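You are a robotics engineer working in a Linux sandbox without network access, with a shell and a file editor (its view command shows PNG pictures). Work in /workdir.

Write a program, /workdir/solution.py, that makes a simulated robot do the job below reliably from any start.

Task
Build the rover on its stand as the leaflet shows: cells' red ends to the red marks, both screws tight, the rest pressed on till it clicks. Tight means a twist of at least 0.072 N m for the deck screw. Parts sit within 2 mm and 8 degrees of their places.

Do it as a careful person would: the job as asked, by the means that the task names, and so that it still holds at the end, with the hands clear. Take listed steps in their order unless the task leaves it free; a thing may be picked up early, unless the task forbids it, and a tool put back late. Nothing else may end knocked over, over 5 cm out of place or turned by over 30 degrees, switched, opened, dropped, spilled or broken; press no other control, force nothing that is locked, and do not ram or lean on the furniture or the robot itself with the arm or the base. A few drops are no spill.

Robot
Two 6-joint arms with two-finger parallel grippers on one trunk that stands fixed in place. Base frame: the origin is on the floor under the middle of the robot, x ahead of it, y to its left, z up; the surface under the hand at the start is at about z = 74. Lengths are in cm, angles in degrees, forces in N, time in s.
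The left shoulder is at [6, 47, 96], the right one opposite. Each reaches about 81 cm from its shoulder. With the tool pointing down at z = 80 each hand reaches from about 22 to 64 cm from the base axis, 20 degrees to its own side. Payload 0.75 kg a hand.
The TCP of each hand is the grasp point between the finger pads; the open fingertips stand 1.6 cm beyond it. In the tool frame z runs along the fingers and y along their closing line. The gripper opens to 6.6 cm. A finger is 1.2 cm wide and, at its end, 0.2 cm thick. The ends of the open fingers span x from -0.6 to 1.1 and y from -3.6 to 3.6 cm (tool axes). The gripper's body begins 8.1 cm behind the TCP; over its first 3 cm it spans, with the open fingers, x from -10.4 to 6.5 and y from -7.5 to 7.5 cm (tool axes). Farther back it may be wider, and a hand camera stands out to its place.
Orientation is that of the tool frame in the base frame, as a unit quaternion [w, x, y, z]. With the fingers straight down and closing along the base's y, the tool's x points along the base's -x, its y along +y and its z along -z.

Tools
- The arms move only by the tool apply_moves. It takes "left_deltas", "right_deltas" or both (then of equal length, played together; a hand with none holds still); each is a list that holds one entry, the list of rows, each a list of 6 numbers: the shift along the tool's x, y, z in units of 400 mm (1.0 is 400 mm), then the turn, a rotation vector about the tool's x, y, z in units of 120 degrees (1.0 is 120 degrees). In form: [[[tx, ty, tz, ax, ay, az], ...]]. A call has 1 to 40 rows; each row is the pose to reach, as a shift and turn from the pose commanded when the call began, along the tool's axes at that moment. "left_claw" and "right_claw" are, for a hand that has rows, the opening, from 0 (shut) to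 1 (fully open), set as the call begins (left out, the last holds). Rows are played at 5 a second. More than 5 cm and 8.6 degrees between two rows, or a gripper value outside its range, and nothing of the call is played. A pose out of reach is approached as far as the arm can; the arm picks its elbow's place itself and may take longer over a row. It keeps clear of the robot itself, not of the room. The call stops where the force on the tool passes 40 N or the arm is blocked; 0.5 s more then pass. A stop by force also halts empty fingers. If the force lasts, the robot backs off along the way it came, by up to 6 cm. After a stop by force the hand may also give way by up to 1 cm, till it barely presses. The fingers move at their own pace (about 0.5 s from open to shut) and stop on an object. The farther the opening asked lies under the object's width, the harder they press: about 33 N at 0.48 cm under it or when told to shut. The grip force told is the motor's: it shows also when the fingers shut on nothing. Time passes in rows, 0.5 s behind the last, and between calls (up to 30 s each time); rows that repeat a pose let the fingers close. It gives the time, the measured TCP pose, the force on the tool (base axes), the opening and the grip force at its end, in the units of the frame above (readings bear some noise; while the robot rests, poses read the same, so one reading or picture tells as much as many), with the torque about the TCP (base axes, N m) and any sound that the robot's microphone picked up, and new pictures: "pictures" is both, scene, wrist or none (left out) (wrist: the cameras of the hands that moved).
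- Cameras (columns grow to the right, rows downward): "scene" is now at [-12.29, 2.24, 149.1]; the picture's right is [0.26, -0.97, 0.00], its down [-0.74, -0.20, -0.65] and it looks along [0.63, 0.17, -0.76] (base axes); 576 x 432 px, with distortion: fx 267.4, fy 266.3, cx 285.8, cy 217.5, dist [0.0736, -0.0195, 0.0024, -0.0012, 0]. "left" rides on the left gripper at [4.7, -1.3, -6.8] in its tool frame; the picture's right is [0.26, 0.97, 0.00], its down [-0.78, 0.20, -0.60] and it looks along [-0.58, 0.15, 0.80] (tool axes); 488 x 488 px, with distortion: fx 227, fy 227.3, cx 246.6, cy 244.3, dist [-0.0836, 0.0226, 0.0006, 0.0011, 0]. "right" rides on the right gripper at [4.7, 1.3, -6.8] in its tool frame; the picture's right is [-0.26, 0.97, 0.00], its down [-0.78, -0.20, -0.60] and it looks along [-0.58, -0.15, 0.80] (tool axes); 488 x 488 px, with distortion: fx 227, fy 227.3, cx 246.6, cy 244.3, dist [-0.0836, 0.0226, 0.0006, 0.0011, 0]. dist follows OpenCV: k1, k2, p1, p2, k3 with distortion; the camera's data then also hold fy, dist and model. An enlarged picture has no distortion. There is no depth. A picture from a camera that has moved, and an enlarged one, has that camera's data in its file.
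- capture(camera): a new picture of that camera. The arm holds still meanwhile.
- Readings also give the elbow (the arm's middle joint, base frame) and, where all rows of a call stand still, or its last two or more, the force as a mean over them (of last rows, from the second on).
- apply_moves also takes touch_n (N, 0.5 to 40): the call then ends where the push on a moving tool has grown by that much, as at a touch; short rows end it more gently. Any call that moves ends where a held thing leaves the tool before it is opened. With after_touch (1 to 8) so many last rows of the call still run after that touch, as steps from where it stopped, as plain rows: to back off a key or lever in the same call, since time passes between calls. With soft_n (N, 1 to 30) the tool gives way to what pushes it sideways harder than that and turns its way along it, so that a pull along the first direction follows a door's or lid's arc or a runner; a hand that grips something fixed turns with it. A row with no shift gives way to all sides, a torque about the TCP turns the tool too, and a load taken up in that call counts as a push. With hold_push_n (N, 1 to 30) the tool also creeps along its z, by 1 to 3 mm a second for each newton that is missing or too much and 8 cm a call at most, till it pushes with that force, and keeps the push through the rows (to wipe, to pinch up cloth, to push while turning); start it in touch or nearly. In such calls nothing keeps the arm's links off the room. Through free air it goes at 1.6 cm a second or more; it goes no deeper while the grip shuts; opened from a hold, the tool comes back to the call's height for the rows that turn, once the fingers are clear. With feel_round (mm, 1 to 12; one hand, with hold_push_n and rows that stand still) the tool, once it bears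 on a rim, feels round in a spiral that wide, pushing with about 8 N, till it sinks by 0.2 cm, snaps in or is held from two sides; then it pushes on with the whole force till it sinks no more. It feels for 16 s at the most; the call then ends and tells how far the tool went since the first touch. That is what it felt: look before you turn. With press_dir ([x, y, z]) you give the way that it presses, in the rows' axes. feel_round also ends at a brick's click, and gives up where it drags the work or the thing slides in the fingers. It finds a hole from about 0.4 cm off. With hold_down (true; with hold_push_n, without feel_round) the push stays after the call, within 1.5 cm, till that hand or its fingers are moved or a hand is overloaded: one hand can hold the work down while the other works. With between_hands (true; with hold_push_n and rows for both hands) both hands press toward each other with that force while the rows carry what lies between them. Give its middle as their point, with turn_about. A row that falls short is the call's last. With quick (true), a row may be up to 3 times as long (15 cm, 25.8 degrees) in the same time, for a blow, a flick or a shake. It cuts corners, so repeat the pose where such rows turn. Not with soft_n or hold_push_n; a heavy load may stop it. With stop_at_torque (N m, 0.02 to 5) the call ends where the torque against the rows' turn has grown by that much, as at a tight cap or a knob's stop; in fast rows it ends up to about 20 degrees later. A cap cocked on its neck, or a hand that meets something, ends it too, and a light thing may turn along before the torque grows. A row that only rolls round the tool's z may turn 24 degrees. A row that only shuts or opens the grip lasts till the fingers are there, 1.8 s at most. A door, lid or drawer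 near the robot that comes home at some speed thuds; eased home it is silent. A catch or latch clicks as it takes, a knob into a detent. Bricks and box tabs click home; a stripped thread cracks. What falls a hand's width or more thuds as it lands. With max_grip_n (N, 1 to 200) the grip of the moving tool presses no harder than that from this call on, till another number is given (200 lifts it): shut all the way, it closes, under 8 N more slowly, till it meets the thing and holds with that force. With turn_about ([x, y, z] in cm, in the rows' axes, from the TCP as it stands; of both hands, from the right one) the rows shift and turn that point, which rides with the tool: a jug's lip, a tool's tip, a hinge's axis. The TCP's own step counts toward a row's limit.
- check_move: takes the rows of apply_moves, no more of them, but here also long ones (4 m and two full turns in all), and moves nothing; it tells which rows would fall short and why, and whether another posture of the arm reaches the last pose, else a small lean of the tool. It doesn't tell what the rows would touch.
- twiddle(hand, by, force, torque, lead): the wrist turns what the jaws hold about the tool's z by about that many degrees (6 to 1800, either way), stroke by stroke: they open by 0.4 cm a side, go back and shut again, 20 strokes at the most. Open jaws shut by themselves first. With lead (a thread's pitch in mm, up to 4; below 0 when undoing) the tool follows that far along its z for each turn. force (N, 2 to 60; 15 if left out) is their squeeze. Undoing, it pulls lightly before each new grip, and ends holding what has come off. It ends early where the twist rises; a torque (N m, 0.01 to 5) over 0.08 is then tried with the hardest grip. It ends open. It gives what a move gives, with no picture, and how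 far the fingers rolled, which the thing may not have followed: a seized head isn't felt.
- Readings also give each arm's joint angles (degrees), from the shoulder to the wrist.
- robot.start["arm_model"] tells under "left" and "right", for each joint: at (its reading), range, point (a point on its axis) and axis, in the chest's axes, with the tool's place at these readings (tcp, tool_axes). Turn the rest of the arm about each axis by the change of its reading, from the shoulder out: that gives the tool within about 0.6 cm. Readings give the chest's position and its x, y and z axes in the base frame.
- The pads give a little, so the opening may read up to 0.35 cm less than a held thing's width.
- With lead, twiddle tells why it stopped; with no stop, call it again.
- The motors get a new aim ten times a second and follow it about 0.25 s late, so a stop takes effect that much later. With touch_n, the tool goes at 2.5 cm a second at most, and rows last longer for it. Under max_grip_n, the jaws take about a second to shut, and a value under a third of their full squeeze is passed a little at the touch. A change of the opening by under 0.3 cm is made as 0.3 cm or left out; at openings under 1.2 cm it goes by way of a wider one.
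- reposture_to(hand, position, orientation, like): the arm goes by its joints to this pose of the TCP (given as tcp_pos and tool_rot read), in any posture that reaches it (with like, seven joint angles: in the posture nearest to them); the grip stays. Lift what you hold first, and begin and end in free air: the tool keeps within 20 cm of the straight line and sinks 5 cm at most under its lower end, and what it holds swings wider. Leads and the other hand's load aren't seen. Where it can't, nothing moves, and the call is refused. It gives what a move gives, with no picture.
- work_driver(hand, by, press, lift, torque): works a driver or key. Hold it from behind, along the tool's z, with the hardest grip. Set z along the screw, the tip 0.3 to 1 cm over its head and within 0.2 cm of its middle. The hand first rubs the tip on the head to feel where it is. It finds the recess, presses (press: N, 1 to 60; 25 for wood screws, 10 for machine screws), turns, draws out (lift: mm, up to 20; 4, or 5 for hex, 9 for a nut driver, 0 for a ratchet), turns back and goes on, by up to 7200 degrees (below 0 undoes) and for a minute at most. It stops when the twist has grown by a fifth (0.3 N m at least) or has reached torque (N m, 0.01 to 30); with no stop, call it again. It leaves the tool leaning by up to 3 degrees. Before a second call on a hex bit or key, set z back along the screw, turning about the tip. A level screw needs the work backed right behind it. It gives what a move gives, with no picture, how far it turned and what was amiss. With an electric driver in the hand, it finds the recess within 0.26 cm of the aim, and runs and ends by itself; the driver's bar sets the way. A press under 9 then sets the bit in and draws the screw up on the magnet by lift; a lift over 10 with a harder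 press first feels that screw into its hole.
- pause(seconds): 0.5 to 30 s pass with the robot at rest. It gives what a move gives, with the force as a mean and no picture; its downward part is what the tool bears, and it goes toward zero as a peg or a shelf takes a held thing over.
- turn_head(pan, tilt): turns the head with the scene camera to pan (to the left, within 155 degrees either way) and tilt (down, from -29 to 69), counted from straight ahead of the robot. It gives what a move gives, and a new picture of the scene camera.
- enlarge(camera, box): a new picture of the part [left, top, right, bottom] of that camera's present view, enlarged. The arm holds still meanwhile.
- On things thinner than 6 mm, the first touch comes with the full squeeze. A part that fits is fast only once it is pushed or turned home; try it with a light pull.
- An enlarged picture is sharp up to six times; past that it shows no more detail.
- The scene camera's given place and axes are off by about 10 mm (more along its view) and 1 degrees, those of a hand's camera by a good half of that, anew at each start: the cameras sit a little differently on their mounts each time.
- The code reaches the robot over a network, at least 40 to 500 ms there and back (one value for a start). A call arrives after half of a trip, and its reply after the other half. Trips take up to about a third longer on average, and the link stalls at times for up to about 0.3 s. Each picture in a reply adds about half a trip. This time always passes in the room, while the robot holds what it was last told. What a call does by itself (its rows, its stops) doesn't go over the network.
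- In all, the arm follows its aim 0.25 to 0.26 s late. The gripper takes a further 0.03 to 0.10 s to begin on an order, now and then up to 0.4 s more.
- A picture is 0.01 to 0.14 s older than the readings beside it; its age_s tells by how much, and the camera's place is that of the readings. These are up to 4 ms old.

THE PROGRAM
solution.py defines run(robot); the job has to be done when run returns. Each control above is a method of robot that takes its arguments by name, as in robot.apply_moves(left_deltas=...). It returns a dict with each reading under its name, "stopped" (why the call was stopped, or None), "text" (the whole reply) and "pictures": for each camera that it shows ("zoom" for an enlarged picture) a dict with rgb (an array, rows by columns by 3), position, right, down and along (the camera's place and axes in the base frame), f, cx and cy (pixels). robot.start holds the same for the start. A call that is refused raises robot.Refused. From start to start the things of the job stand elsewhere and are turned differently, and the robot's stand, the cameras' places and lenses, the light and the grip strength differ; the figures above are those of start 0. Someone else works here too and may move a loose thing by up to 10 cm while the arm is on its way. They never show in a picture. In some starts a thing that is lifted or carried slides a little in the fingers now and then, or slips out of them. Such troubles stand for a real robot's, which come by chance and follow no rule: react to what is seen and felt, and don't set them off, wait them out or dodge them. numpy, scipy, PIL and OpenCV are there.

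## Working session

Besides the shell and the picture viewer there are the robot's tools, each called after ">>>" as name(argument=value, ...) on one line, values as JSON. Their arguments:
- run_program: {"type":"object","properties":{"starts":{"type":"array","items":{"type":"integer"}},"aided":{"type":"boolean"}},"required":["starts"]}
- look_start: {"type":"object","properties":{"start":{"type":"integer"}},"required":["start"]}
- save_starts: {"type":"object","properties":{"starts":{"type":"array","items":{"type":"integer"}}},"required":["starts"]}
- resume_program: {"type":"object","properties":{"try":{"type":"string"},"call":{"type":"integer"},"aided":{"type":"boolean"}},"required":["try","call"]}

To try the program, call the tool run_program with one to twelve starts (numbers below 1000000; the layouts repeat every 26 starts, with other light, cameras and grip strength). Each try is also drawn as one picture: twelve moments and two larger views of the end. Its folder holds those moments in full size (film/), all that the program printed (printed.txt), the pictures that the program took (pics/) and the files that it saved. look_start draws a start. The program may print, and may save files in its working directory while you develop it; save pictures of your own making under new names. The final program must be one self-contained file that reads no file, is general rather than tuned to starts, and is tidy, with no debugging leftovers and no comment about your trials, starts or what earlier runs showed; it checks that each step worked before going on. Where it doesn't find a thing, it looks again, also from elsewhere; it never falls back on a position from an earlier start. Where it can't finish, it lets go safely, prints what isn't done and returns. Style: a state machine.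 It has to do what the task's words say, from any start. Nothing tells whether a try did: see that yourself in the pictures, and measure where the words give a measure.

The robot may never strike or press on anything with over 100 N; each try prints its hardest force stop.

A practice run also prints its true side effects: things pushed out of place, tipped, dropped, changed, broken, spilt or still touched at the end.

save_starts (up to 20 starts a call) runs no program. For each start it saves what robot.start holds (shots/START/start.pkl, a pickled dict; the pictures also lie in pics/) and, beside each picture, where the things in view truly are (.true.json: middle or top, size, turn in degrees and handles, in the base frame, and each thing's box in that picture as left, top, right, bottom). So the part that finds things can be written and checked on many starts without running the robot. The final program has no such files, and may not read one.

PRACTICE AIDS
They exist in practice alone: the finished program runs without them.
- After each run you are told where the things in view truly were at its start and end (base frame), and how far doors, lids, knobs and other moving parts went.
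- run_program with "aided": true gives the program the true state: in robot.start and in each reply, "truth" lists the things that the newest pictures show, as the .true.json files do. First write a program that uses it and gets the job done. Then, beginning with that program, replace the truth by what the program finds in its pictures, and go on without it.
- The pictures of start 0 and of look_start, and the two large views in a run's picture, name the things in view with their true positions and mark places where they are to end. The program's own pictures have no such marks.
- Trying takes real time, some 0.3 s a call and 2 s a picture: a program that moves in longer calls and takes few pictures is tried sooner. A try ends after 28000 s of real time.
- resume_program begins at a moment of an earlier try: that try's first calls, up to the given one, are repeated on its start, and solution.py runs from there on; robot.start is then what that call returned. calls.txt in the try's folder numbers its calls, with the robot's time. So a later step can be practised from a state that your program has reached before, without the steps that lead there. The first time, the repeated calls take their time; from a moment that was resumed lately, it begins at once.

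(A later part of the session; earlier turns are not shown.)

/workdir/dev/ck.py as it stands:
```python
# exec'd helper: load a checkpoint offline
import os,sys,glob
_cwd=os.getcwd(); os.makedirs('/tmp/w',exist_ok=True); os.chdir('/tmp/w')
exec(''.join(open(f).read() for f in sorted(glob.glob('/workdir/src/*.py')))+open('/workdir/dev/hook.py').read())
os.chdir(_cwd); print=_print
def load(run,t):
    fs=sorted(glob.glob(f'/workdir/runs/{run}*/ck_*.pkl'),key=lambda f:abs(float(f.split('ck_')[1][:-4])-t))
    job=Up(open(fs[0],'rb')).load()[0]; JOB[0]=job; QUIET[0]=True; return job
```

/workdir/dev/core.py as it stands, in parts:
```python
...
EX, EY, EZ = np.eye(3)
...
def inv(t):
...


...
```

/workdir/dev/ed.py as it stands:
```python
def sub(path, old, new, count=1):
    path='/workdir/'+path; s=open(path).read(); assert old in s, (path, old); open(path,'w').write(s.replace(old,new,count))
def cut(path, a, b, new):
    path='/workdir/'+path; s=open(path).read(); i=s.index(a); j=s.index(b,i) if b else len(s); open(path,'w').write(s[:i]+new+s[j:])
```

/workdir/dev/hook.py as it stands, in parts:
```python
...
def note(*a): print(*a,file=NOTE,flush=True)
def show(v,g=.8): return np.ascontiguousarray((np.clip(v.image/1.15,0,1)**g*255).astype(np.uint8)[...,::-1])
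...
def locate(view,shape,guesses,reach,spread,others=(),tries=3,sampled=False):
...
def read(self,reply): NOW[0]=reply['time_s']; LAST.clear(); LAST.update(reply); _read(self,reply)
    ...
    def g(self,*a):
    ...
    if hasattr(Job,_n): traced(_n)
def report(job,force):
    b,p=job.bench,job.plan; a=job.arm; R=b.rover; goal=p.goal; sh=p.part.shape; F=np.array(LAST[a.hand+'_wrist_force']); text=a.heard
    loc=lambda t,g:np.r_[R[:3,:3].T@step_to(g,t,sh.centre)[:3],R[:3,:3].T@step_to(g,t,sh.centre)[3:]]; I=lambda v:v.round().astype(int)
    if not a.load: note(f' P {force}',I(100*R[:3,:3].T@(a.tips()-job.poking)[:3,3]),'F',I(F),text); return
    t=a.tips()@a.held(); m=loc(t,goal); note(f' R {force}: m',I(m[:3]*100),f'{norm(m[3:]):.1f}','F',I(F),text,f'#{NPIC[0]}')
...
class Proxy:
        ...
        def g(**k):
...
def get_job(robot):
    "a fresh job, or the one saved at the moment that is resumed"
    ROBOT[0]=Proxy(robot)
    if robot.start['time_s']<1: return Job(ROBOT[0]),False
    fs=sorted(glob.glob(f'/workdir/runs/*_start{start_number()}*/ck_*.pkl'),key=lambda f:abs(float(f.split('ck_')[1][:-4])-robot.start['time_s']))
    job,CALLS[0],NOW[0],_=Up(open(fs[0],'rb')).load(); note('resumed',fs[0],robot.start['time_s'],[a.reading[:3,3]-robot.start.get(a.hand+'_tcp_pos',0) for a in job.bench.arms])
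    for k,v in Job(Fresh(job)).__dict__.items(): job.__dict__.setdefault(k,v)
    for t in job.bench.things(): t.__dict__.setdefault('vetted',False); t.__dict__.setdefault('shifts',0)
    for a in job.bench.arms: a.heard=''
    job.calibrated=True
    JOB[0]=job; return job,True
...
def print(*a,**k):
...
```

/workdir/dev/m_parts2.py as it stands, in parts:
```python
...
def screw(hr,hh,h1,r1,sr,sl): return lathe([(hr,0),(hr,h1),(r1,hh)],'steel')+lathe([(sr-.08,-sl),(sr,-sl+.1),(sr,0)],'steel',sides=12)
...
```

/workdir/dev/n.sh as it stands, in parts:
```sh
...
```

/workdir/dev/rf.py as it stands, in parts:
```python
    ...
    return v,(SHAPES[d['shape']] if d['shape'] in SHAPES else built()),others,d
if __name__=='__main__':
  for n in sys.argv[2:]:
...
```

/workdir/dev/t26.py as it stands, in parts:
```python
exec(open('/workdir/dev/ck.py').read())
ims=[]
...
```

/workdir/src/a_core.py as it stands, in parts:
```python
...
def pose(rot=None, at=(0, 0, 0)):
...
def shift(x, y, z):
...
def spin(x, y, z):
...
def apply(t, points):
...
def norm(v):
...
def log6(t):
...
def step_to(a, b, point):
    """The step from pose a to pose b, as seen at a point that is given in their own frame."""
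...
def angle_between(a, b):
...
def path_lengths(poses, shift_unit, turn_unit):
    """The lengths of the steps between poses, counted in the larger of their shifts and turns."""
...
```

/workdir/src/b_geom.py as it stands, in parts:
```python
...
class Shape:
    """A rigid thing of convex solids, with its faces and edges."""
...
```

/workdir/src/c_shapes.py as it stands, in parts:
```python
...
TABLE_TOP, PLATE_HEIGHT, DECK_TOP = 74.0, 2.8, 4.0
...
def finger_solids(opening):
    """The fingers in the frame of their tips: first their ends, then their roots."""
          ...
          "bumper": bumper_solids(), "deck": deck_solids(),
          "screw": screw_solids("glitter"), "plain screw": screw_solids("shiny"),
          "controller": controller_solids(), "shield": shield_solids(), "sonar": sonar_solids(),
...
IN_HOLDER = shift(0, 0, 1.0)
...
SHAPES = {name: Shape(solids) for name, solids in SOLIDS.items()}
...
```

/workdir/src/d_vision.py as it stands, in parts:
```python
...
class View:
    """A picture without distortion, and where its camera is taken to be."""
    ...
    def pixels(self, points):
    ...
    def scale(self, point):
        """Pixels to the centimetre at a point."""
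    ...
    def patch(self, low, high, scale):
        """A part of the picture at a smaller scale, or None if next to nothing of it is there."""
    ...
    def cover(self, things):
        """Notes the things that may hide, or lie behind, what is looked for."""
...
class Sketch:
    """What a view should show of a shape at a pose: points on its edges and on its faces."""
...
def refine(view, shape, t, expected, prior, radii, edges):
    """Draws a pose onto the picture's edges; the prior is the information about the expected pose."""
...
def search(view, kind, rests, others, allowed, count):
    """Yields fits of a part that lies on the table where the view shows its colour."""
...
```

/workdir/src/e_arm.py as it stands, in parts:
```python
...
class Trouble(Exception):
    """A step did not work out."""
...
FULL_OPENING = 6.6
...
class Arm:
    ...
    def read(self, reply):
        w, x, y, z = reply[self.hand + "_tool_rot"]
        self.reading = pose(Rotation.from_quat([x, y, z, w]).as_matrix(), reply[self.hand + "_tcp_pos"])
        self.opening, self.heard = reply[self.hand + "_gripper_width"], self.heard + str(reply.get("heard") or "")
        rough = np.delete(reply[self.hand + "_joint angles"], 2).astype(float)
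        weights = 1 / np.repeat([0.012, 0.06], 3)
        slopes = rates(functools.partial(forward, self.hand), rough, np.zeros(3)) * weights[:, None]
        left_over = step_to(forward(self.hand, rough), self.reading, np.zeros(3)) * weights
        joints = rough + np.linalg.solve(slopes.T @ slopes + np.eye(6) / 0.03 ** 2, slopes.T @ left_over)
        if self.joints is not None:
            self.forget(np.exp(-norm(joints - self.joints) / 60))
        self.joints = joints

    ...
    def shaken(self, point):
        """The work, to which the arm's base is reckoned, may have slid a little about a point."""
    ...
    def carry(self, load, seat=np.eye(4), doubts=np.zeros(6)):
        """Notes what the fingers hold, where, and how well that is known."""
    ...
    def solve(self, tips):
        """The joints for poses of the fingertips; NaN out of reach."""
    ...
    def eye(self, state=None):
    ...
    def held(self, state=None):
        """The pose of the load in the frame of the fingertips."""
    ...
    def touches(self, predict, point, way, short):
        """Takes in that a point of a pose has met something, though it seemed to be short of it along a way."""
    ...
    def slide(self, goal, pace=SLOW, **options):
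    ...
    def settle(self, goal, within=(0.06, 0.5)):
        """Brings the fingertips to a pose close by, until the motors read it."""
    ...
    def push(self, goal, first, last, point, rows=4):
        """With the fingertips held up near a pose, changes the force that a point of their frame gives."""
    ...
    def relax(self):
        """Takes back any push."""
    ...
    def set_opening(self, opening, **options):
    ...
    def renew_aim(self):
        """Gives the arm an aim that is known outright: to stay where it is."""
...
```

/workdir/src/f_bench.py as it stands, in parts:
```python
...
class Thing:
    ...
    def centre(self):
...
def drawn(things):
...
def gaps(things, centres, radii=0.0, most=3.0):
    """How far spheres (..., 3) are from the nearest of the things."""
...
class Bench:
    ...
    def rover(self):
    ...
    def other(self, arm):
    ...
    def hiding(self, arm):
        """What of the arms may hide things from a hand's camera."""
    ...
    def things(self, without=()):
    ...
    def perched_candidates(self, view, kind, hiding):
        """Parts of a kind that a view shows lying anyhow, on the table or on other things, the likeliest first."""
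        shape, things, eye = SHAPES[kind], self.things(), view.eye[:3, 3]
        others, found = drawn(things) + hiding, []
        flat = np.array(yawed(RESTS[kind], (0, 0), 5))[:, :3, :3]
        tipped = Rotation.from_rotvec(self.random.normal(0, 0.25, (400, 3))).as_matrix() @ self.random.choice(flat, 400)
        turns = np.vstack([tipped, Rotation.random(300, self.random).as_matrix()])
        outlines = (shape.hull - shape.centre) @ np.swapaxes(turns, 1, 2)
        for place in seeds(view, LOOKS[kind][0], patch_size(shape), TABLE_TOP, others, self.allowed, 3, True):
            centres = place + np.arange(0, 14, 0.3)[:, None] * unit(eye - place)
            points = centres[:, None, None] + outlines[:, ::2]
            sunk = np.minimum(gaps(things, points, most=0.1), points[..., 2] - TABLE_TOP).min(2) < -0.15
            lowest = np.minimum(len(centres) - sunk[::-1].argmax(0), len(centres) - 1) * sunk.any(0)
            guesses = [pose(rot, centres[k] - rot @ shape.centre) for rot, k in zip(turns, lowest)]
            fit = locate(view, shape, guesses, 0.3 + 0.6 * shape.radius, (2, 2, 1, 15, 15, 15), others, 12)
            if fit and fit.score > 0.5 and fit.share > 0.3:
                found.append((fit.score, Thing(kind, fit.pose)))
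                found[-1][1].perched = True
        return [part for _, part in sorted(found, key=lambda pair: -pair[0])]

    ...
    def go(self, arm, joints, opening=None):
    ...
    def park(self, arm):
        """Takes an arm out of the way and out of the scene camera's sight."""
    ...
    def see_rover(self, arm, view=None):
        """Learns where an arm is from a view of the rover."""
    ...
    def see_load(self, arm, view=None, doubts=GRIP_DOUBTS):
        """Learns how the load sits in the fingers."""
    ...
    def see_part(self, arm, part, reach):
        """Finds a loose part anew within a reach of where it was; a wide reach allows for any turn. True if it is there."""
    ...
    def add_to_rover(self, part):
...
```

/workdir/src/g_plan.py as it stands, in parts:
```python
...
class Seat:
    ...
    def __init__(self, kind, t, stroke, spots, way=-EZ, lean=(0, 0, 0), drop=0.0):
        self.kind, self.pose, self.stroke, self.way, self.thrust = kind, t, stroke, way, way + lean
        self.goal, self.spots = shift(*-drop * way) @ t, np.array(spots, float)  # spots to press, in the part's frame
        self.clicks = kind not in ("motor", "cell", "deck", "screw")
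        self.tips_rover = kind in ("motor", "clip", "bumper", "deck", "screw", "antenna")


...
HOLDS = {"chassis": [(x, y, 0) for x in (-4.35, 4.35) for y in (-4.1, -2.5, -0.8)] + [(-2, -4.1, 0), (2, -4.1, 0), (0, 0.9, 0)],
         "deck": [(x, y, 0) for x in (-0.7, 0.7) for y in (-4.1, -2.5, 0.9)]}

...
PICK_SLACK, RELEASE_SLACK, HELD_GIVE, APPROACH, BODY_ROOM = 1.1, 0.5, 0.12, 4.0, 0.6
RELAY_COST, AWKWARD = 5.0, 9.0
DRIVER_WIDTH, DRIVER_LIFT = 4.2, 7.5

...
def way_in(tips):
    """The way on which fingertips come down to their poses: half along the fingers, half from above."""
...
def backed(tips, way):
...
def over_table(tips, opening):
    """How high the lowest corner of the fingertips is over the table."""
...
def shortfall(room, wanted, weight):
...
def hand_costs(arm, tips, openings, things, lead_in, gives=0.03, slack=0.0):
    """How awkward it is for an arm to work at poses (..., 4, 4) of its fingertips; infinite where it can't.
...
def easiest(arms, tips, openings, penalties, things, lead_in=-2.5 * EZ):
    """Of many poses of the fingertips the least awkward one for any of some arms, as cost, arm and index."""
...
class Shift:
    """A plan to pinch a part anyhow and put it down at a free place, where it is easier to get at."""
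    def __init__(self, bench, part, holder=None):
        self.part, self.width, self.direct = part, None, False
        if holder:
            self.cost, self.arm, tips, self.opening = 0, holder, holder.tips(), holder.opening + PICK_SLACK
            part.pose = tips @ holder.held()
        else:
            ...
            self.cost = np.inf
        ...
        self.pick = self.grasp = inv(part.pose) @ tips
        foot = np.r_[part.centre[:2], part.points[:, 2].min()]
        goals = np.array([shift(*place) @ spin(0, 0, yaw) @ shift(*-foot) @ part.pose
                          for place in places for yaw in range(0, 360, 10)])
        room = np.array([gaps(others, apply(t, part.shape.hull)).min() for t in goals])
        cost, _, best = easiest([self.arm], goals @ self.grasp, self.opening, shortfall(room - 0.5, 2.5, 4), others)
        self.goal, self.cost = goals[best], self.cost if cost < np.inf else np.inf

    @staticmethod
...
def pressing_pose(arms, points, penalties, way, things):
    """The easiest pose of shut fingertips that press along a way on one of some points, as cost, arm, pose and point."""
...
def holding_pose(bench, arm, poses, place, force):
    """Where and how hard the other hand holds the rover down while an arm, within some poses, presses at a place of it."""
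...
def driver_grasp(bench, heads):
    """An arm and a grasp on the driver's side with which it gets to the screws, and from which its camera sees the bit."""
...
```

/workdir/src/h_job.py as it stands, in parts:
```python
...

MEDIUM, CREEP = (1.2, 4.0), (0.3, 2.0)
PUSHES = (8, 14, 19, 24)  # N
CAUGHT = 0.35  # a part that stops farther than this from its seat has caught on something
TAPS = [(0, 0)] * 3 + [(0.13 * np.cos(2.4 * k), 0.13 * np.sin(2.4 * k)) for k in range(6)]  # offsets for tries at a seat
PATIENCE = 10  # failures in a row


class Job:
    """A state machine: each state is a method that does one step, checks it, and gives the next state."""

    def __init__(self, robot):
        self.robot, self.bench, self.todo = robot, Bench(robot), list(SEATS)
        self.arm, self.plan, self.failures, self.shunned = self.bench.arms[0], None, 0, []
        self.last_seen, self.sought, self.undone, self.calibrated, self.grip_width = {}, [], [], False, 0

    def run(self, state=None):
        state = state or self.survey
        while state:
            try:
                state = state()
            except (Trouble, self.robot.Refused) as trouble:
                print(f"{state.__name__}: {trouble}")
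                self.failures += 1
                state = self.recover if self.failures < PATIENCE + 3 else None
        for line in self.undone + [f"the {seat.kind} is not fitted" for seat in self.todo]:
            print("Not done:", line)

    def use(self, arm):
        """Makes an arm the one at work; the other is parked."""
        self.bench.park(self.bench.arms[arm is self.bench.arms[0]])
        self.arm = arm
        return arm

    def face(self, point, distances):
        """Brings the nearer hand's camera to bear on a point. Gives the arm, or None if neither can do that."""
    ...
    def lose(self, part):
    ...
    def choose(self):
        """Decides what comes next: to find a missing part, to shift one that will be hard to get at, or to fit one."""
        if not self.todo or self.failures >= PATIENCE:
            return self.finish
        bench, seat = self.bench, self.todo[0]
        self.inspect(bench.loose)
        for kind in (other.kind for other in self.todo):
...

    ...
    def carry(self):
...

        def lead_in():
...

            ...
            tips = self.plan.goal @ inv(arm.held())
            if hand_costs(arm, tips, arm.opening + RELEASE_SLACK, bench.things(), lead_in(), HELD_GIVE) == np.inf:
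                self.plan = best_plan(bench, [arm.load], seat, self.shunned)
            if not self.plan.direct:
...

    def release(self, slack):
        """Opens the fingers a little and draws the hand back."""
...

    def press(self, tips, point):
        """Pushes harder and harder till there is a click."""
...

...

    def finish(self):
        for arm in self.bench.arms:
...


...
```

View /workdir/start0/pics/000_scene.png

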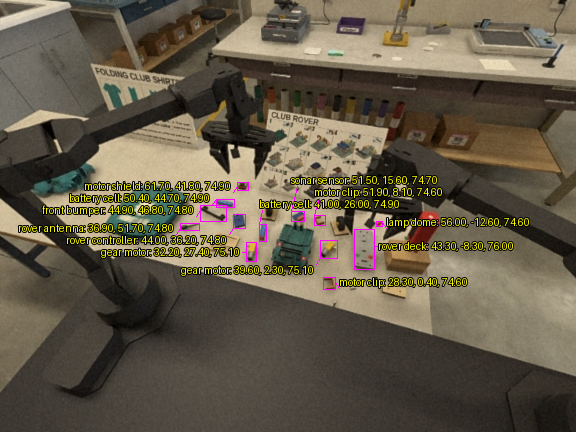

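```bash
cd /workdir && cp -r src /tmp/src_bak_027 && cat > /tmp/e.py <<'EOF'
exec(open('/workdir/dev/ed.py').read())
H='src/h_job.py'
cut(H,'MEDIUM, CREEP =','class Job:','''MEDIUM, CREEP = (1.2, 4.0), (0.3, 2.0)
PUSHES, MOST_FORCE = (8, 14, 19, 24, 28), 31  # N
PATIENCE = 10  # failures in a row


class Search:
    """Where, across its way, a fit may really be; every try that catches makes its surroundings less likely."""

    PLACES = np.array(list(itertools.product(np.linspace(-0.4, 0.4, 41), repeat=2)))

    def __init__(self, way, scale=1.0):
        self.across, self.scale = np.linalg.svd(way[None])[2][1:], scale
        self.chances = (1 + (self.PLACES ** 2).sum(1) / 0.16 ** 2) ** -2

    def best(self):
        return self.scale * self.PLACES[ndimage.gaussian_filter(self.chances.reshape(41, 41), 3).argmax()] @ self.across

    def missed(self, offset):
        self.chances *= 1 - 0.6 * np.exp(-((self.PLACES - self.across @ offset / self.scale) ** 2).sum(1) / 0.11 ** 2)


''')
sub(H,'''self.grip_width = {}, [], [], False, 0
''','''self.grip_width = {}, [], [], False, 0
        self.slack_screws = []
''')
sub(H,'''        for line in self.undone + [f"the {seat.kind} is not fitted" for seat in self.todo]:
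''','''        self.undone += ["a screw is not tight"] * len(self.slack_screws)
        for line in self.undone + [f"the {seat.kind} is not fitted" for seat in self.todo]:
''')
sub(H,'''        self.bench.park(self.bench.arms[arm is self.bench.arms[0]])
''','''        self.bench.park(self.bench.other(arm))
''')
sub(H,'''        if not self.todo or self.failures >= PATIENCE:
            return self.finish
        bench, seat = self.bench, self.todo[0]
''','''        if self.arm.load is self.bench.driver:
            return self.drive if self.slack_screws and self.failures < PATIENCE // 2 else self.return_driver
        if not self.todo or self.failures >= PATIENCE:
            return self.finish
        bench, seat = self.bench, self.todo[0]
        if self.slack_screws and seat.kind != "screw":
            return self.take_driver
''')
sub(H,'''            if hand_costs(arm, tips, arm.opening + RELEASE_SLACK, bench.things(), lead_in(), HELD_GIVE) == np.inf:
''','''            if hand_costs(arm, tips, arm.opening + RELEASE_SLACK, bench.things(), lead_in(), HELD_GIVE, RELEASE_SLACK) == np.inf:
''')
cut(H,'    def press(self, tips, point):','    def finish(self):','''    def look_at_rover(self, arm, points):
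        """Finds the rover anew, which may have slid on its stand, in a close view of some points. Gives the view."""
        bench, view = self.bench, arm.camera.look(arm.eye(), points, 2.5)
        arm.shaken(bench.rover[:3, 3])
        if not bench.see_rover(arm, view) and not bench.see_rover(arm):
            raise Trouble("the rover can't be made out")
        view.eye = arm.eye()
        return view

    def land(self, arm, tips, way):
        """Sets shut fingertips on the rover, from a little way off."""
        self.look_at_rover(arm, apply(self.bench.rover, self.bench.built.hull))
        arm.settle(backed(tips, 0.8 * way), (0.1, 1))
        arm.slide(tips, CREEP, free=False)

    def steady(self, tips, place, force):
        """Has the other hand hold the rover down, which would tip on its stand when pressed at a place."""
        bench, helper = self.bench, self.bench.other(self.arm)
        poses = [self.arm.tips(), tips, backed(tips, way_in(tips))]
        hold, firmness = holding_pose(bench, self.arm, poses, apply(inv(bench.rover), place), force)
        note('  hold', firmness, firmness and apply(inv(bench.rover), hold[:3, 3]), firmness and round(angle_between(hold[:3, 2], -EZ)))
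        if firmness and self.failures < 4:
            bench.go(helper, helper.solve(backed(hold, -2 * EZ)), 0)
            self.land(helper, hold, -EZ)
            helper.push(hold, 0 * EZ, -firmness * EZ, np.zeros(3))
            note('  held', (helper.tips() - hold)[:3, 3], helper.force)

    def ease_off(self):
        """Takes the hand away that held the rover down."""
        bench, helper = self.bench, self.bench.other(self.arm)
        if not helper.parked and bench.room(helper, helper.joints) < 1:
            helper.relax()
            helper.slide(shift(0, 0, 2) @ helper.tips(), MEDIUM)
        bench.park(helper)

    def press(self, tips, point):
        """Pushes harder and harder till there is a click."""
        arm, thrust = self.arm, self.bench.rover[:3, :3] @ self.todo[0].thrust
        for before, force in zip((0,) + PUSHES, PUSHES):
            if "snap" not in arm.heard and norm(arm.force) < MOST_FORCE:
                arm.push(tips, thrust * before, thrust * force, point)
                report(self, force)

    def lower(self, goal, way, stroke, look, search, tries):
        """Lowers the load along a way into a fit. Where it catches on the rim, lifts it, looks again and tries beside that.

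        Yields the pose meant for the fingertips whenever the load seems to have gone in."""
        arm, middle = self.arm, self.arm.load.shape.bounds.mean((0, 1)) * (self.arm.load is not self.bench.driver)

        def tips(short):
            return shift(*aside - way * short) @ goal @ inv(arm.held())

        def carried(state):
            return arm.tips(None, state) @ arm.held(state)

        def offset():
            return apply(carried(arm.state), middle) - apply(goal, middle)

        for attempt in range(tries):
            aside = search.best()
            arm.slide(tips(stroke + 0.35))
            look(attempt > 0)
            arm.settle(tips(stroke + 0.3), (0.045, 0.5))
            search.missed(offset())
            report(self, f'aim {(100 * self.bench.rover[:3, :3].T @ aside).round().astype(int)}', goal)
            for short in sorted({max(stroke - 0.45, 0), 0}, reverse=True):
                arm.slide(tips(short), CREEP, free=False)
                if not short and arm.load.kind != "screw":
                    arm.push(tips(0), way * 0, way * 3, apply(arm.held(), middle), 2)
                report(self, round(short, 2), goal)
                if -offset() @ way > short + (0.25 if short else min(0.35, 0.6 * stroke)) and "snap" not in arm.heard:
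                    break
            else:
                yield tips(0)
            gap = -offset() @ way
            arm.relax()
            if abs(gap - stroke) < 0.3:
                arm.touches(carried, middle, way, gap - stroke)
            arm.slide(shift(*way * (-offset() @ way - stroke - 0.4)) @ arm.tips())

    def insert(self):
        """Brings the part into its seat, presses it home if it is one that clicks, and lets go."""
        bench, arm, part, seat, goal = self.bench, self.arm, self.arm.load, self.todo[0], self.plan.goal
        way, spot = bench.rover[:3, :3] @ seat.way, seat.spots[0]

        def look(after_catch):
            view = self.look_at_rover(arm, apply(goal, part.shape.hull))
            if after_catch:
                self.see_load(view)

        self.look_at_rover(arm, apply(bench.rover, bench.built.hull))
        if seat.tips_rover:
            self.steady(goal @ inv(arm.held()), apply(goal, spot), -seat.thrust[2] * (19 if seat.clicks else 8))
        arm.heard = ""
        for tips in self.lower(goal, way, seat.stroke, look, Search(way), 16):
            if seat.clicks:
                self.press(tips, apply(arm.held(), spot))
            gap = (apply(goal, spot) - apply(arm.tips() @ arm.held(), spot)) @ way
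            if "snap" in arm.heard or gap < 0.6 * seat.stroke:
                break
        else:
            self.shunned.append(inv(arm.held()))
            self.plan = Shift(bench, part, arm)
            raise Trouble(f"the {part.kind} does not go into its place")
        part.pose, part.perched = bench.rover @ seat.pose, True
        bench.loose.append(part)
        self.release(RELEASE_SLACK)
        return self.check

    def check(self):
        """Looks whether the part that was put in is in its place."""
        bench, arm, seat, part = self.bench, self.arm, self.todo[0], self.plan.part
        goal, clicked = bench.rover @ seat.pose, "snap" in arm.heard
        view = self.look_at_rover(arm, apply(goal, part.shape.hull))
        fit = locate(view, part.shape, [goal], 0.7, (0.15, 0.15, 0.15, 3, 3, 3), bench.hiding(arm) + drawn(bench.things([part])))
        note('  check', clicked, fit and (round(fit.score, 2), log6(inv(goal) @ fit.pose)))
        if not clicked and (not fit or fit.score < 0.45 or path_lengths(np.array([goal, fit.pose]), 0.45, 8)[0] > 1):
            part.inspected = False
            raise Trouble(f"the {part.kind} is not in its place")
        return self.poke if seat.clicks and not clicked else self.advance

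    def poke(self):
        """Presses the part home with shut fingertips."""
        bench, seat = self.bench, self.todo[0]
        way = bench.rover[:3, :3] @ seat.way
        for spot in apply(bench.rover @ seat.pose, seat.spots[1:] if len(seat.spots) > 1 else seat.spots):
            self.ease_off()
            _, arm, tips, _ = pressing_pose(bench.arms, [spot], [0], way, bench.things())
            if arm:
                bench.go(self.use(arm), arm.solve(backed(tips, 2 * way)), 0)
                if seat.tips_rover:
                    self.steady(tips, spot, -seat.thrust[2] * 19)
                arm.heard = ""
                self.land(arm, tips, way)
                self.poking = tips
                self.press(tips, np.zeros(3))
                arm.relax()
                arm.slide(backed(tips, 2.5 * way), MEDIUM)
                if "snap" in arm.heard:
                    return self.advance
        self.undone.append(f"the {seat.kind} has not clicked")
        return self.advance

    def advance(self):
        seat = self.todo.pop(0)
        self.bench.loose.remove(self.plan.part)
        self.bench.add_to_rover(Thing(seat.kind, self.bench.rover @ seat.pose))
        self.slack_screws += self.bench.fitted[-1:] if seat.kind == "screw" else []
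        self.failures, self.shunned = 0, []
        self.ease_off()
        return self.choose

    def take_driver(self):
        """Takes the driver out of its holder."""
        bench, driver = self.bench, self.bench.driver
        arm = self.face(driver.centre, (16, 20))
        if not arm or not bench.see_part(arm, driver, 2.5):
            raise Trouble("the driver is not where it was")
        bench.see_part(arm, bench.holder, 1.0)
        arm, grasp = driver_grasp(bench, [screw.pose[:3, 3] for screw in self.slack_screws])
        tips = driver.pose @ grasp
        bench.go(self.use(arm), arm.solve(backed(tips, 2 * way_in(tips))), FULL_OPENING)
        for share in (1, 0):
            if not bench.see_part(arm, driver, 1.0):
                raise Trouble("the driver is not where it was")
            bench.see_part(arm, bench.holder, 1.0)
            tips = driver.pose @ grasp
            arm.slide(backed(tips, share * way_in(tips)), MEDIUM)
        arm.settle(tips, (0.1, 1))
        arm.set_opening(0)
        if abs(arm.opening - DRIVER_WIDTH) > 0.4:
            raise Trouble(f"the grip on the driver is {arm.opening} cm wide, which doesn't fit")
        arm.carry(driver, inv(grasp))
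        arm.weight, self.grip_width = DRIVER_WEIGHT, arm.opening
        bench.fixtures.remove(driver)
        arm.slide(shift(0, 0, DRIVER_LIFT) @ arm.tips(), (0.8, 3))
        return self.choose

    def drive(self):
        return self.finish

    def return_driver(self):
        return self.finish

    def recover(self):
        """Gets the arms into a known state, clear of things."""
        bench, arm = self.bench, self.arm
        for some in bench.arms:
            if some is arm or not some.in_step:
                some.renew_aim()
        if arm.load and arm.opening < max(self.grip_width - 0.6, 0.12):
            arm.load.pose = arm.tips() @ arm.held()
            self.lose(arm.load)
            arm.carry(None)
        if arm.load and bench.room(arm, arm.joints) < 0.5:
            arm.slide(shift(0, 0, 2) @ arm.tips())
        elif not arm.load and bench.fitted and bench.room(arm, arm.joints) < 1.5:
            self.release(PICK_SLACK)
        self.ease_off()
        if arm.load and arm.load is not bench.driver:
            if self.plan.width and self.failures % 2 and self.failures < PATIENCE:
                return self.carry
            self.plan = Shift(bench, arm.load, arm)
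            if self.plan.cost < np.inf:
                return self.set_down
            raise Trouble(f"there is no place to put the {arm.load.kind} down")
        return self.choose if self.calibrated or self.failures >= PATIENCE else self.survey

''')
sub('src/e_arm.py','''        rough = np.delete(''','''        self.force = np.array(reply[self.hand + "_wrist_force"])
        rough = np.delete(''')
G='src/g_plan.py'
sub(G,'DRIVER_WIDTH, DRIVER_LIFT = 4.2, 7.5','DRIVER_WIDTH, DRIVER_LIFT, DRIVER_WEIGHT = 4.2, 7.5, 3.0')
sub(G,'"deck", "screw", "antenna")','"deck", "screw", "antenna", "wheel")')
sub(G,'''for y in (-4.1, -2.5, 0.9)]}''','''for y in (-4.1, -2.5, 0.9)], "shield": [(0, 0, 1.8)]}''')
sub(G,'''        foot = np.r_[part.centre[:2], part.points[:, 2].min()]
        goals = np.array([shift(*place) @ spin(0, 0, yaw) @ shift(*-foot) @ part.pose
                          for place in places for yaw in range(0, 360, 10)])
        room = np.array([gaps(others, apply(t, part.shape.hull)).min() for t in goals])
        cost, _, best = easiest([self.arm], goals @ self.grasp, self.opening, shortfall(room - 0.5, 2.5, 4), others)
        self.goal, self.cost = goals[best], self.cost if cost < np.inf else np.inf
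''','''        upright = Rotation.align_vectors([-EZ], [tips[:3, 2]])[0].as_rotvec(degrees=True)
        for share in (0, 0.33, 0.67, 1):
            tipped = spin(*share * upright) @ part.pose
            points = apply(tipped, part.shape.hull)
            foot = np.r_[points.mean(0)[:2], min(points[:, 2].min(), over_table(tipped @ self.grasp, self.opening) + TABLE_TOP)]
            goals = np.array([shift(*place) @ spin(0, 0, yaw) @ shift(*-foot) @ tipped
                              for place in places for yaw in range(0, 360, 10)])
            room = np.array([gaps(others, apply(t, part.shape.hull)).min() for t in goals])
            cost, _, best = easiest([self.arm], goals @ self.grasp, self.opening, shortfall(room - 0.5, 2.5, 4), others)
            if cost < np.inf:
                self.goal = goals[best]
                return
        self.cost = np.inf
''')
sub('src/f_bench.py','''            if fit and fit.score > 0.5 and fit.share > 0.3:
''','''            if fit and fit.score > 0.5 and fit.share > 0.3 and gaps(leaflet, apply(fit.pose, shape.centre)) > 1.5:
''')
sub('src/f_bench.py','''        others, found = drawn(things) + hiding, []
''','''        others, found, leaflet = drawn(things) + hiding, [], [thing for thing in things if thing.kind == "leaflet"]
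''')
sub('dev/hook.py','''def report(job,force):
    b,p=job.bench,job.plan; a=job.arm; R=b.rover; goal=p.goal; sh=p.part.shape;''','''def report(job,force,goal=None):
    b,p=job.bench,job.plan; a=job.arm; R=b.rover; goal=p.goal if goal is None else goal; sh=SHAPES['bit' if a.load is b.driver else p.part.kind];''')
sub('dev/hook.py','''    for a in job.bench.arms: a.heard=''
''','''    for a in job.bench.arms: a.heard=''; a.force=np.zeros(3)
    if job.bench.driver.pose[2,3]>76 and job.bench.driver in job.bench.fixtures: job.bench.driver.pose=job.bench.holder.pose@IN_HOLDER
''')
EOF
python3 /tmp/e.py && dev/mk.sh hook && sed -n 67,100p src/b_geom.py
```

```text
2584 solution.py
class Shape:
    """A rigid thing of convex solids, with its faces and edges."""

    def __init__(self, solids):
        self.points = np.vstack([s[0] for s in solids])
        self.starts = np.cumsum([0] + [len(s[0]) for s in solids])[:-1]
        self.colours = np.array([COLOURS.index(s[1]) for s in solids])
        self.bounds = np.array([(s[0].min(0), s[0].max(0)) for s in solids])
        self.low, self.high = self.points.min(0), self.points.max(0)
        self.centre, self.radius = (self.low + self.high) / 2, norm(self.high - self.low) / 2
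        self.planes, ends, normals, sharp = [], [], [], []
        for start, (points, _, crease) in zip(self.starts, solids):
            hull = ConvexHull(points)
            self.planes.append(np.unique(hull.equations.round(6) + 0.0, axis=0))
            face, corner = np.nonzero(hull.neighbors > np.arange(len(hull.neighbors))[:, None])
            pair = hull.equations[np.c_[face, hull.neighbors[face, corner]], :3]
            cos = (pair[:, 0] * pair[:, 1]).sum(1)
            real = cos < 0.9999
            ends.append(start + hull.simplices[face[:, None], (corner[:, None] + [1, 2]) % 3][real])
            normals.append(pair[real])
            sharp.append(cos[real] < np.cos(np.radians(crease)))
        self.ends, self.normals, self.sharp = np.vstack(ends), np.vstack(normals), np.concatenate(sharp)

    def hull(self):
        """A few dozen points that are spread over the shape's edges."""
        a, b = self.points[self.ends[:, 0]], self.points[self.ends[:, 1]]
        points = np.vstack([a + (b - a) * share for share in np.linspace(0, 1, 9)])
        chosen, far = [], np.linalg.norm(points - self.centre, axis=1)
        for _ in range(48):
            chosen.append(points[far.argmax()])
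            far = np.minimum(far, np.linalg.norm(points - chosen[-1], axis=1))
        return np.array(chosen)
```

>>> resume_program(try="021_start0", call=309)

```text
start 0: the program ran to its end; ended at 1488 s after 417 calls; force stops 0; side effects: rover tools power is still touched; picture: runs/028_start0/film.png
truly, at the start (base frame, cm): gear motor middle [32.2, 27.4, 75.1], turned -171.0 degrees; gear motor middle [39.6, 2.3, 75.1], turned 159.0 degrees; battery cell middle [41.0, 26.0, 74.9], turned -168.0 degrees; battery cell middle [50.4, 44.7, 74.9], turned 89.0 degrees; rover deck middle [43.3, -8.3, 76.0], turned -85.0 degrees; motor clip middle [28.3, 0.4, 74.6], turned 22.0 degrees; motor clip middle [51.9, 8.1, 74.6], turned -146.0 degrees; front bumper middle [44.9, 46.8, 74.8], turned -106.0 degrees; deck screw middle [22.5, -2.2, 74.3], turned -131.0 degrees; deck screw middle [28.7, -6.8, 74.3], turned -122.0 degrees; rover controller middle [44.0, 36.2, 74.8], turned -58.0 degrees; motor shield middle [61.7, 41.8, 74.9], turned -172.0 degrees; sonar sensor middle [51.5, 15.6, 74.7], turned 140.0 degrees; lamp dome middle [52.3, -22.1, 74.6], turned 103.0 degrees; lamp dome middle [56.0, -12.6, 74.6], turned 141.0 degrees; rover antenna middle [36.9, 51.7, 74.8], turned -56.0 degrees
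truly, at the end (base frame, cm): gear motor middle [41.4, 18.3, 77.9], turned -180.0 degrees; gear motor middle [41.4, 9.7, 77.9], turned -180.0 degrees; battery cell middle [33.3, 14.0, 77.7], turned -90.0 degrees; battery cell middle [36.4, 14.0, 77.7], turned 90.0 degrees; rover deck middle [37.7, 14.0, 80.8], turned -90.0 degrees; motor clip middle [39.6, 17.6, 78.2], turned 90.0 degrees; motor clip middle [39.6, 10.4, 78.2], turned 90.0 degrees; front bumper middle [30.6, 14.0, 77.6], turned -90.0 degrees; rover controller middle [51.9, 37.5, 74.8], turned -67.0 degrees; motor shield middle [61.7, 41.8, 74.9], turned -172.0 degrees; sonar sensor middle [51.5, 15.6, 74.7], turned 140.0 degrees; lamp dome middle [52.3, -22.1, 74.6], turned 103.0 degrees; lamp dome middle [56.0, -12.6, 74.6], turned 141.0 degrees; rover antenna middle [36.9, 51.7, 74.8], turned -56.0 degrees; rover wheel middle [50.0, 26.0, 77.0], turned -176.0 degrees; rover wheel middle [50.4, 0.8, 77.0], turned -156.0 degrees
truly, parts that move: way bar (green end pushed in: it drives in; red: o slides from -5 (shut) to 5 (open) mm: 5 at the start, 5 to 5 on the way, 5 at the end; electric cross screwdriver shaft turns from 0 (shut) to 360 (open) degrees: -0 at the start, -55.3 to -0 on the way, -55.3 at the end
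pick: the screw is not where it was
pick: the screw is not where it was
pick: the screw is not where it was
pick: the screw is not where it was
Not done: the cell has not clicked
Not done: the cell has not clicked
Not done: a screw is not tight
Not done: a screw is not tight
```

```bash
cd /workdir && dev/n.sh 028
```

```text
resumed /workdir/runs/021_start0/ck_593.6.pkl 593.6 [([-.01, .01, 0]), array([.26, .03, -.72])];CK309;
pick t0 bumper left cost 6.0 bumper tilt 0>0 w0.625 at [44 46 75];insert t616 bumper; hold 17.83783783783781 [3.97 -.87 .32] 40; held [.14 -.01 .07] [9.2 8.7 25.3]; R aim [0 0 0]: m [-1 0 122] .2 #9; R .5: m [1 -4 63] .2 #9; R 0: m [2 -3 6] .3 #9; R 8: m [2 -1 5] .3 #9; R 14: m [1 0 2] .2 #9; > 339 heard: snap; R 19: m [0 -3 -9] .3 snap #9; check True (.81, ([.01, .18, .16, 8.53, .27, .06]));CK346;
pick t672 deck left cost 9.0 deck tilt 40>40 w5.79 at [42 -10 76];insert t700 deck; hold 10.0 [4.29 -.35 .22] 60; held [.11 .02 .14] [.2 .9 17.1]; R aim [0 0 0]: m [-3 -2 113] .1 #19; R .4: m [1 3 41] .2 #19; R 0: m [2 -2 0] .1 #19; check False (.93, ([.01, .02, .03, -.17, -.03, .1]));CK380;
pick t758 screw left cost 4.0 screw tilt 10>70 w0.9 at [27 -8 74]; touch -.09; off [-.1 .18 .13]; touch -.05; off [-.08 .16 .12]; touch -.03; off [-.02 -.12 .1];insert t818 screw; hold 10.0 [.41 1.23 4.23] 28; held [.09 -.06 .02] [-3.1 -10.4 12]; R aim [0 0 0]: m [3 7 109] .2 #36; R .35: m [10 6 59] .6 #36; R 0: m [21 18 60] 1.3 #36; R aim [-2 -2 0]: m [-2 -4 114] .1 #39; R .35: m [3 13 73] .7 #39; R aim [0 -2 0]: m [-3 -1 104] .2 #42; R .35: m [-7 3 31] .4 #42; R 0: m [-2 1 5] .2 #42; check False (.65, ([.03, .01, -.13, .1 , 1.66, -.24]));CK452;
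pick t904 screw right cost 6.1 screw tilt 40>40 w0.9 at [21 -3 74]; touch .04; off [-.05 .01 .05];CK472;
pick t952 screw right cost 13.9 direct False screw tilt 11>15 w0.9 at [24 -9 74]; !! ('the screw is not where it was');CK475;
pick t968 screw right cost .3 direct False screw tilt 6>6 wNone at [25 -9 75]; touch .0; off [-.05 -.07 .55];CK496;
pick t1004 screw left cost .3 direct False screw tilt 10>10 wNone at [24 0 75]; touch -.06; off [.05 -.13 .25];CK516;
pick t1045 screw left cost .3 direct False screw tilt 6>6 wNone at [24 0 75]; touch -.04; off [-.01 .04 .6];CK534;
pick t1080 screw left cost .3 direct False screw tilt 13>13 wNone at [24 0 75]; touch -.04; off [.02 -.07 .53];CK554;
pick t1118 screw left cost .3 direct False screw tilt 9>9 wNone at [24 0 75]; touch -.02; off [-.01 .11 .55];CK572;
pick t1152 screw left cost .4 direct False screw tilt 7>7 wNone at [24 0 75]; touch -.05; off [.09 .01 .61];CK589;
pick t1184 screw right cost .3 direct False screw tilt 7>7 wNone at [24 0 75]; !! ('the screw is not where it was');CK593;
pick t1200 screw left cost .3 direct False screw tilt 5>5 wNone at [24 0 75]; touch -.05; off [0 -.01 .29];CK612;
pick t1237 screw left cost .3 direct False screw tilt 14>14 wNone at [24 -0 75]; touch -.01; off [-.01 .03 .22];CK628;
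pick t1266 screw left cost .4 direct False screw tilt 9>9 wNone at [24 0 75]; touch -.03; off [.08 .02 .28];CK646;
pick t1299 screw right cost .4 direct False screw tilt 12>12 wNone at [24 -0 75]; !! ('the screw is not where it was');CK650;
pick t1316 screw right cost .4 direct False screw tilt 25>25 wNone at [24 0 75]; touch -.01; off [0 -.05 .16];CK668;
pick t1350 screw left cost .3 direct False screw tilt 1>1 wNone at [25 -1 75]; !! ('the screw is not where it was');CK672;
pick t1367 screw right cost 5.2 screw tilt 10>70 w0.9 at [25 -0 74]; touch -.02; off [-.07 -0 .1];insert t1406 screw; hold 13.000000000000007 [-.7 -4.1 4] 0; R aim [0 0 0]: m [-3 2 121] .2 #112; R .35: m [-5 12 67] .4 #112; R aim [2 -2 0]: m [-1 1 114] .1 #116; R .35: m [-1 2 39] .2 #116; R 0: m [2 -9 -6] .5 #116; check False (.92, ([.11, -.01, -.07, .58, -.18, -1.74]));CK712;take_driver t1446 controller;CK725;drive t1480 controller;finish t1480 controller;
```

```bash
cd /workdir && P=1 dev/n.sh 028 'pick t904' 'pick t1080' | cut -c1-2500; cat dev/o.py | head -20
```

```text
pick t904 screw right cost 6.1 screw tilt 40>40 w0.9 at [21 -3 74]; #46 screw .62 sh1.00 [.01 .15 .25 -.27 -1.7 10.4] n1 r0.8 .1s; #47 screw .70 sh1.00 [-.09 -.01 -.22 .18 1.14 .33] n1 r0.8 .1s; touch .04; #48 screw .70 sh1.00 [-.09 -.05 -.49 -.07 -.95 2.5] n1 r0.5 .1s; off [-.05 .01 .05]; #49 screw .75 sh0.84 [-.06 .01 -.05 -2.35 .19 .21] n7 r0.9 .1s; #50 screw .76 sh0.84 [-.06 .01 -.05 -2.2 .26 .14] n25 r0.9 .2s; #51 screw .48 sh0.71 [.02 .02 -0 .47 -.1 .9] n7 r0.9 .1s; #52 screw .51 sh0.77 [.5 .26 -.33 7.59 -5.4 .25] n25 r0.9 .2s; #53 screw .66 sh1.00 [.79 -.12 .86 -.74 3.21 -23.95] n49 r1.5 .2s;CK472;
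pick t952 screw right cost 13.9 direct False screw tilt 11>15 w0.9 at [24 -9 74]; #54 screw .17 sh0.89 [.6 .22 .01 -.02 -.05 8.34] n1 r0.8 .1s; !! ('the screw is not where it was');CK475; #55 screw .50 sh1.00 [1.14 -.11 .25 -102.02 -53.79 -85.17] n49 r2.5 .4s;
pick t968 screw right cost .3 direct False screw tilt 6>6 wNone at [25 -9 75]; #56 screw .57 sh1.00 [-.17 -.04 .18 -3.77 .09 -8.31] n1 r0.8 .1s; #57 screw .40 sh1.00 [-.04 -.05 .01 -1.37 -1.81 4.39] n1 r0.8 .1s; touch .0; #58 screw .41 sh1.00 [-.18 -.06 .07 -1.49 4.03 -2.76] n1 r0.5 .1s; off [-.05 -.07 .55]; #59 screw .49 sh1.00 [.08 .02 -.14 -.4 .26 8.44] n49 r1.5 .2s;CK496;
pick t1004 screw left cost .3 direct False screw tilt 10>10 wNone at [24 0 75]; #60 screw .56 sh1.00 [-.09 .16 -0 3.72 .77 3.25] n1 r0.8 .1s; #61 screw .53 sh1.00 [.01 -.03 -.04 -1.82 -3.67 -4.26] n1 r0.8 .1s; touch -.06; #62 screw .39 sh1.00 [-.05 -.27 .59 -2.23 -2.8 2.9] n1 r0.5 .1s; off [.05 -.13 .25]; #63 screw .55 sh1.00 [.02 .05 .35 -1.22 -4.27 137.93] n49 r1.5 .3s;CK516;
pick t1045 screw left cost .3 direct False screw tilt 6>6 wNone at [24 0 75]; #64 screw .54 sh1.00 [-.03 -.2 .19 -1.43 -.15 -5.43] n1 r0.8 .1s; #65 screw .48 sh0.96 [-.07 -.08 .09 -1.41 -.87 1.78] n1 r0.8 .1s; touch -.04; #66 screw .36 sh1.00 [.12 .05 -.3 2.48 1.86 9.5] n1 r0.5 .1s; off [-.01 .04 .6]; #67 screw .50 sh1.00 [-.1 .2 -.26 2.08 -1.05 120.14] n49 r1.5 .4s;CK534;
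pick t1080 screw left cost .3 direct False screw tilt 13>13 wNone at [24 0 75];
# o.py RUN size cols n1 n2 a-b ... : sheet of overlay pictures
import sys,glob,cv2,numpy as np
d=sorted(glob.glob(f'/workdir/runs/{sys.argv[1]}*'))[0]; size,cols=int(sys.argv[2]),int(sys.argv[3]); ns=[]
for a in sys.argv[4:]:
    p=[int(x) for x in a.split('-')]; ns+=list(range(p[0],p[-1]+1))
ims=[cv2.imread(f'{d}/o/{n:04d}.jpg') for n in ns]; ims=[cv2.resize(i,(size,size),interpolation=cv2.INTER_AREA) for i in ims if i is not None]
ims+=[ims[0]*0]*(-len(ims)%cols); cv2.imwrite('/workdir/v/a.png',np.vstack([np.hstack(ims[k:k+cols]) for k in range(0,len(ims),cols)]))
```

```bash
cd /workdir && python3 dev/o.py 028 260 5 46-60 
```

```text
(no output)
```

View /workdir/v/a.png

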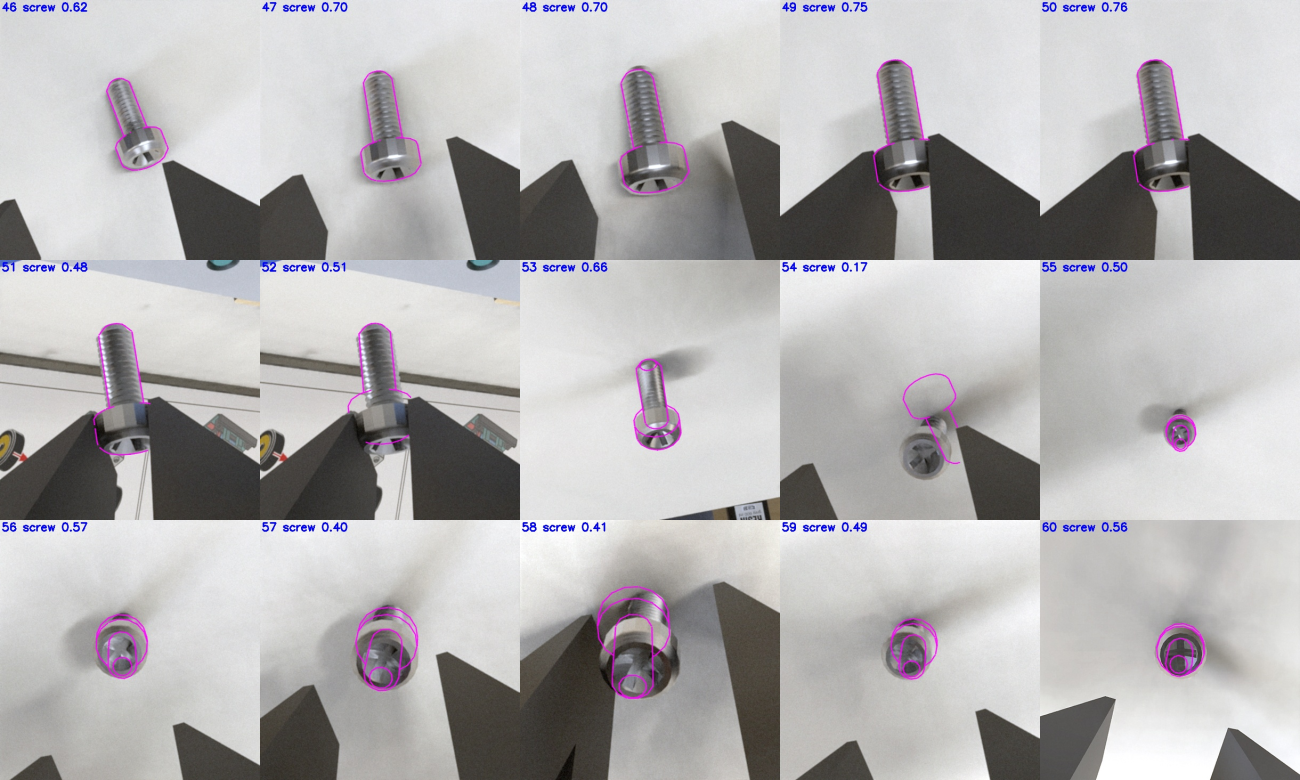

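```bash
cd /workdir && cat dev/rf.py; cat > dev/t25.py <<'EOF'
exec(open('/workdir/dev/ck.py').read())
def cases(pat,shape,n):
    for f in sorted(glob.glob(f'/workdir/runs/{pat}/o/*.pkl')):
        d=pickle.load(open(f,'rb'))
        if d['shape']==shape and len(d['guesses']) in n: yield f,d
def view_of(d): return View(cv2.imdecode(d['jpg'],1).astype(np.float32)*1.5/255,d['focal'],d['centre'],d['eye'])
def others_of(d):
    out=[]; k=0
    for n,p in d['others']:
        if n=='fingers': out.append((Shape(finger_solids(min(d['opening']))[k%2]),p)); k+=1
        elif n in SHAPES: out.append((SHAPES[n],p))
    return out
def overlay(v,shape,t,others,txt,size=200,crop=True):
    im=show(v); v.cover(others); s=Sketch(v,shape,t,300)
    for u in s.at[::2]: cv2.circle(im,tuple(np.round(u*8).astype(int)),7,(255,0,255),-1,cv2.LINE_AA,3)
    if crop:
        c=v.pixels(apply(t,shape.centre)); r=v.scale(apply(t,shape.centre))*shape.radius*1.2
        M=np.array([[size/2/r,0,size/2-c[0]*size/2/r],[0,size/2/r,size/2-c[1]*size/2/r]]); im=cv2.warpAffine(cv2.GaussianBlur(im,(0,0),.4),M,(size,size))
    else: im=cv2.resize(im,(size,size),interpolation=cv2.INTER_AREA)
    cv2.putText(im,txt,(2,13),0,.42,(255,0,0),1); return im
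def sheet(ims,cols):
    ims=ims+[ims[0]*0]*(-len(ims)%cols); cv2.imwrite('/workdir/v/a.png',np.vstack([np.hstack(ims[k:k+cols]) for k in range(0,len(ims),cols)]))
if __name__=='__main__':
    ims=[]
    for f,d in cases('02[128]*','screw',(7,)):
        v=view_of(d); o=others_of(d); g=d['guesses'][0]; sc=v.scale(g[:3,3]); p=v.patch((0,0),v.size,min(1,60/sc)); p.cover(o)
        fit=refine(p,SHAPES['plain screw'],g,g,np.linalg.inv(d['spread']),(6,3,1.5),200)
        tips=o[0][1]; s=step_to(g,fit.pose,SHAPES['screw'].centre); s=np.r_[tips[:3,:3].T@s[:3],tips[:3,:3].T@s[3:]]
        ims.append(overlay(v,SHAPES['screw'],fit.pose,o,f'{f[16:17]}{f[23]}.{int(f[-8:-4])} {fit.score:.2f} {s[0]:.2f} {s[2]:.2f} {s[4]:.0f}'))
    print(len(ims)); sheet(ims[:42],7)
EOF
python3 dev/t25.py
```

```text
# re-fit saved pictures offline
exec(open('/workdir/dev/s.py').read())
def case(run,n):
    d=pickle.load(open(sorted(glob.glob(f'/workdir/runs/{run}*'))[0]+f'/o/{n:04d}.pkl','rb'))
    v=View(cv2.imdecode(d['jpg'],1).astype(np.float32)/255*1.5,d['focal'],d['centre'],d['eye'])
    built=lambda:Shape(SOLIDS['chassis']+[p for s in SEATS[:d['done']-1] for p in moved(s.pose,SOLIDS[s.kind])])
    others=[];k=0
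    for nm,p in d['others']:
        if nm=='fingers':
            op=d['opening'][int(inv(d['eye']@np.eye(4))[1,3]*0+((inv(p)@d['eye'])[1,3]>0))]; others.append((Shape(finger_solids(op)[k%2]),p)); k+=1
        elif nm in SHAPES: others.append((SHAPES[nm],p))
    return v,(SHAPES[d['shape']] if d['shape'] in SHAPES else built()),others,d
if __name__=='__main__':
  for n in sys.argv[2:]:
    v,sh,others,d=case(sys.argv[1],int(n)); t0=time.time(); f=locate(v,sh,list(d['guesses']),d['reach'],d['spread'],others,5)
    print(n,d['shape'],round(f.score,2) if f else None,step_to(d['guesses'][0],f.pose,sh.centre) if f else '',round(time.time()-t0,2))Traceback (most recent call last):
  File "/workdir/dev/t25.py", line 28, in <module>
    tips=o[0][1]; s=step_to(g,fit.pose,SHAPES['screw'].centre); s=np.r_[tips[:3,:3].T@s[:3],tips[:3,:3].T@s[3:]]
                              ^^^^^^^^
AttributeError: 'NoneType' object has no attribute 'pose'
```

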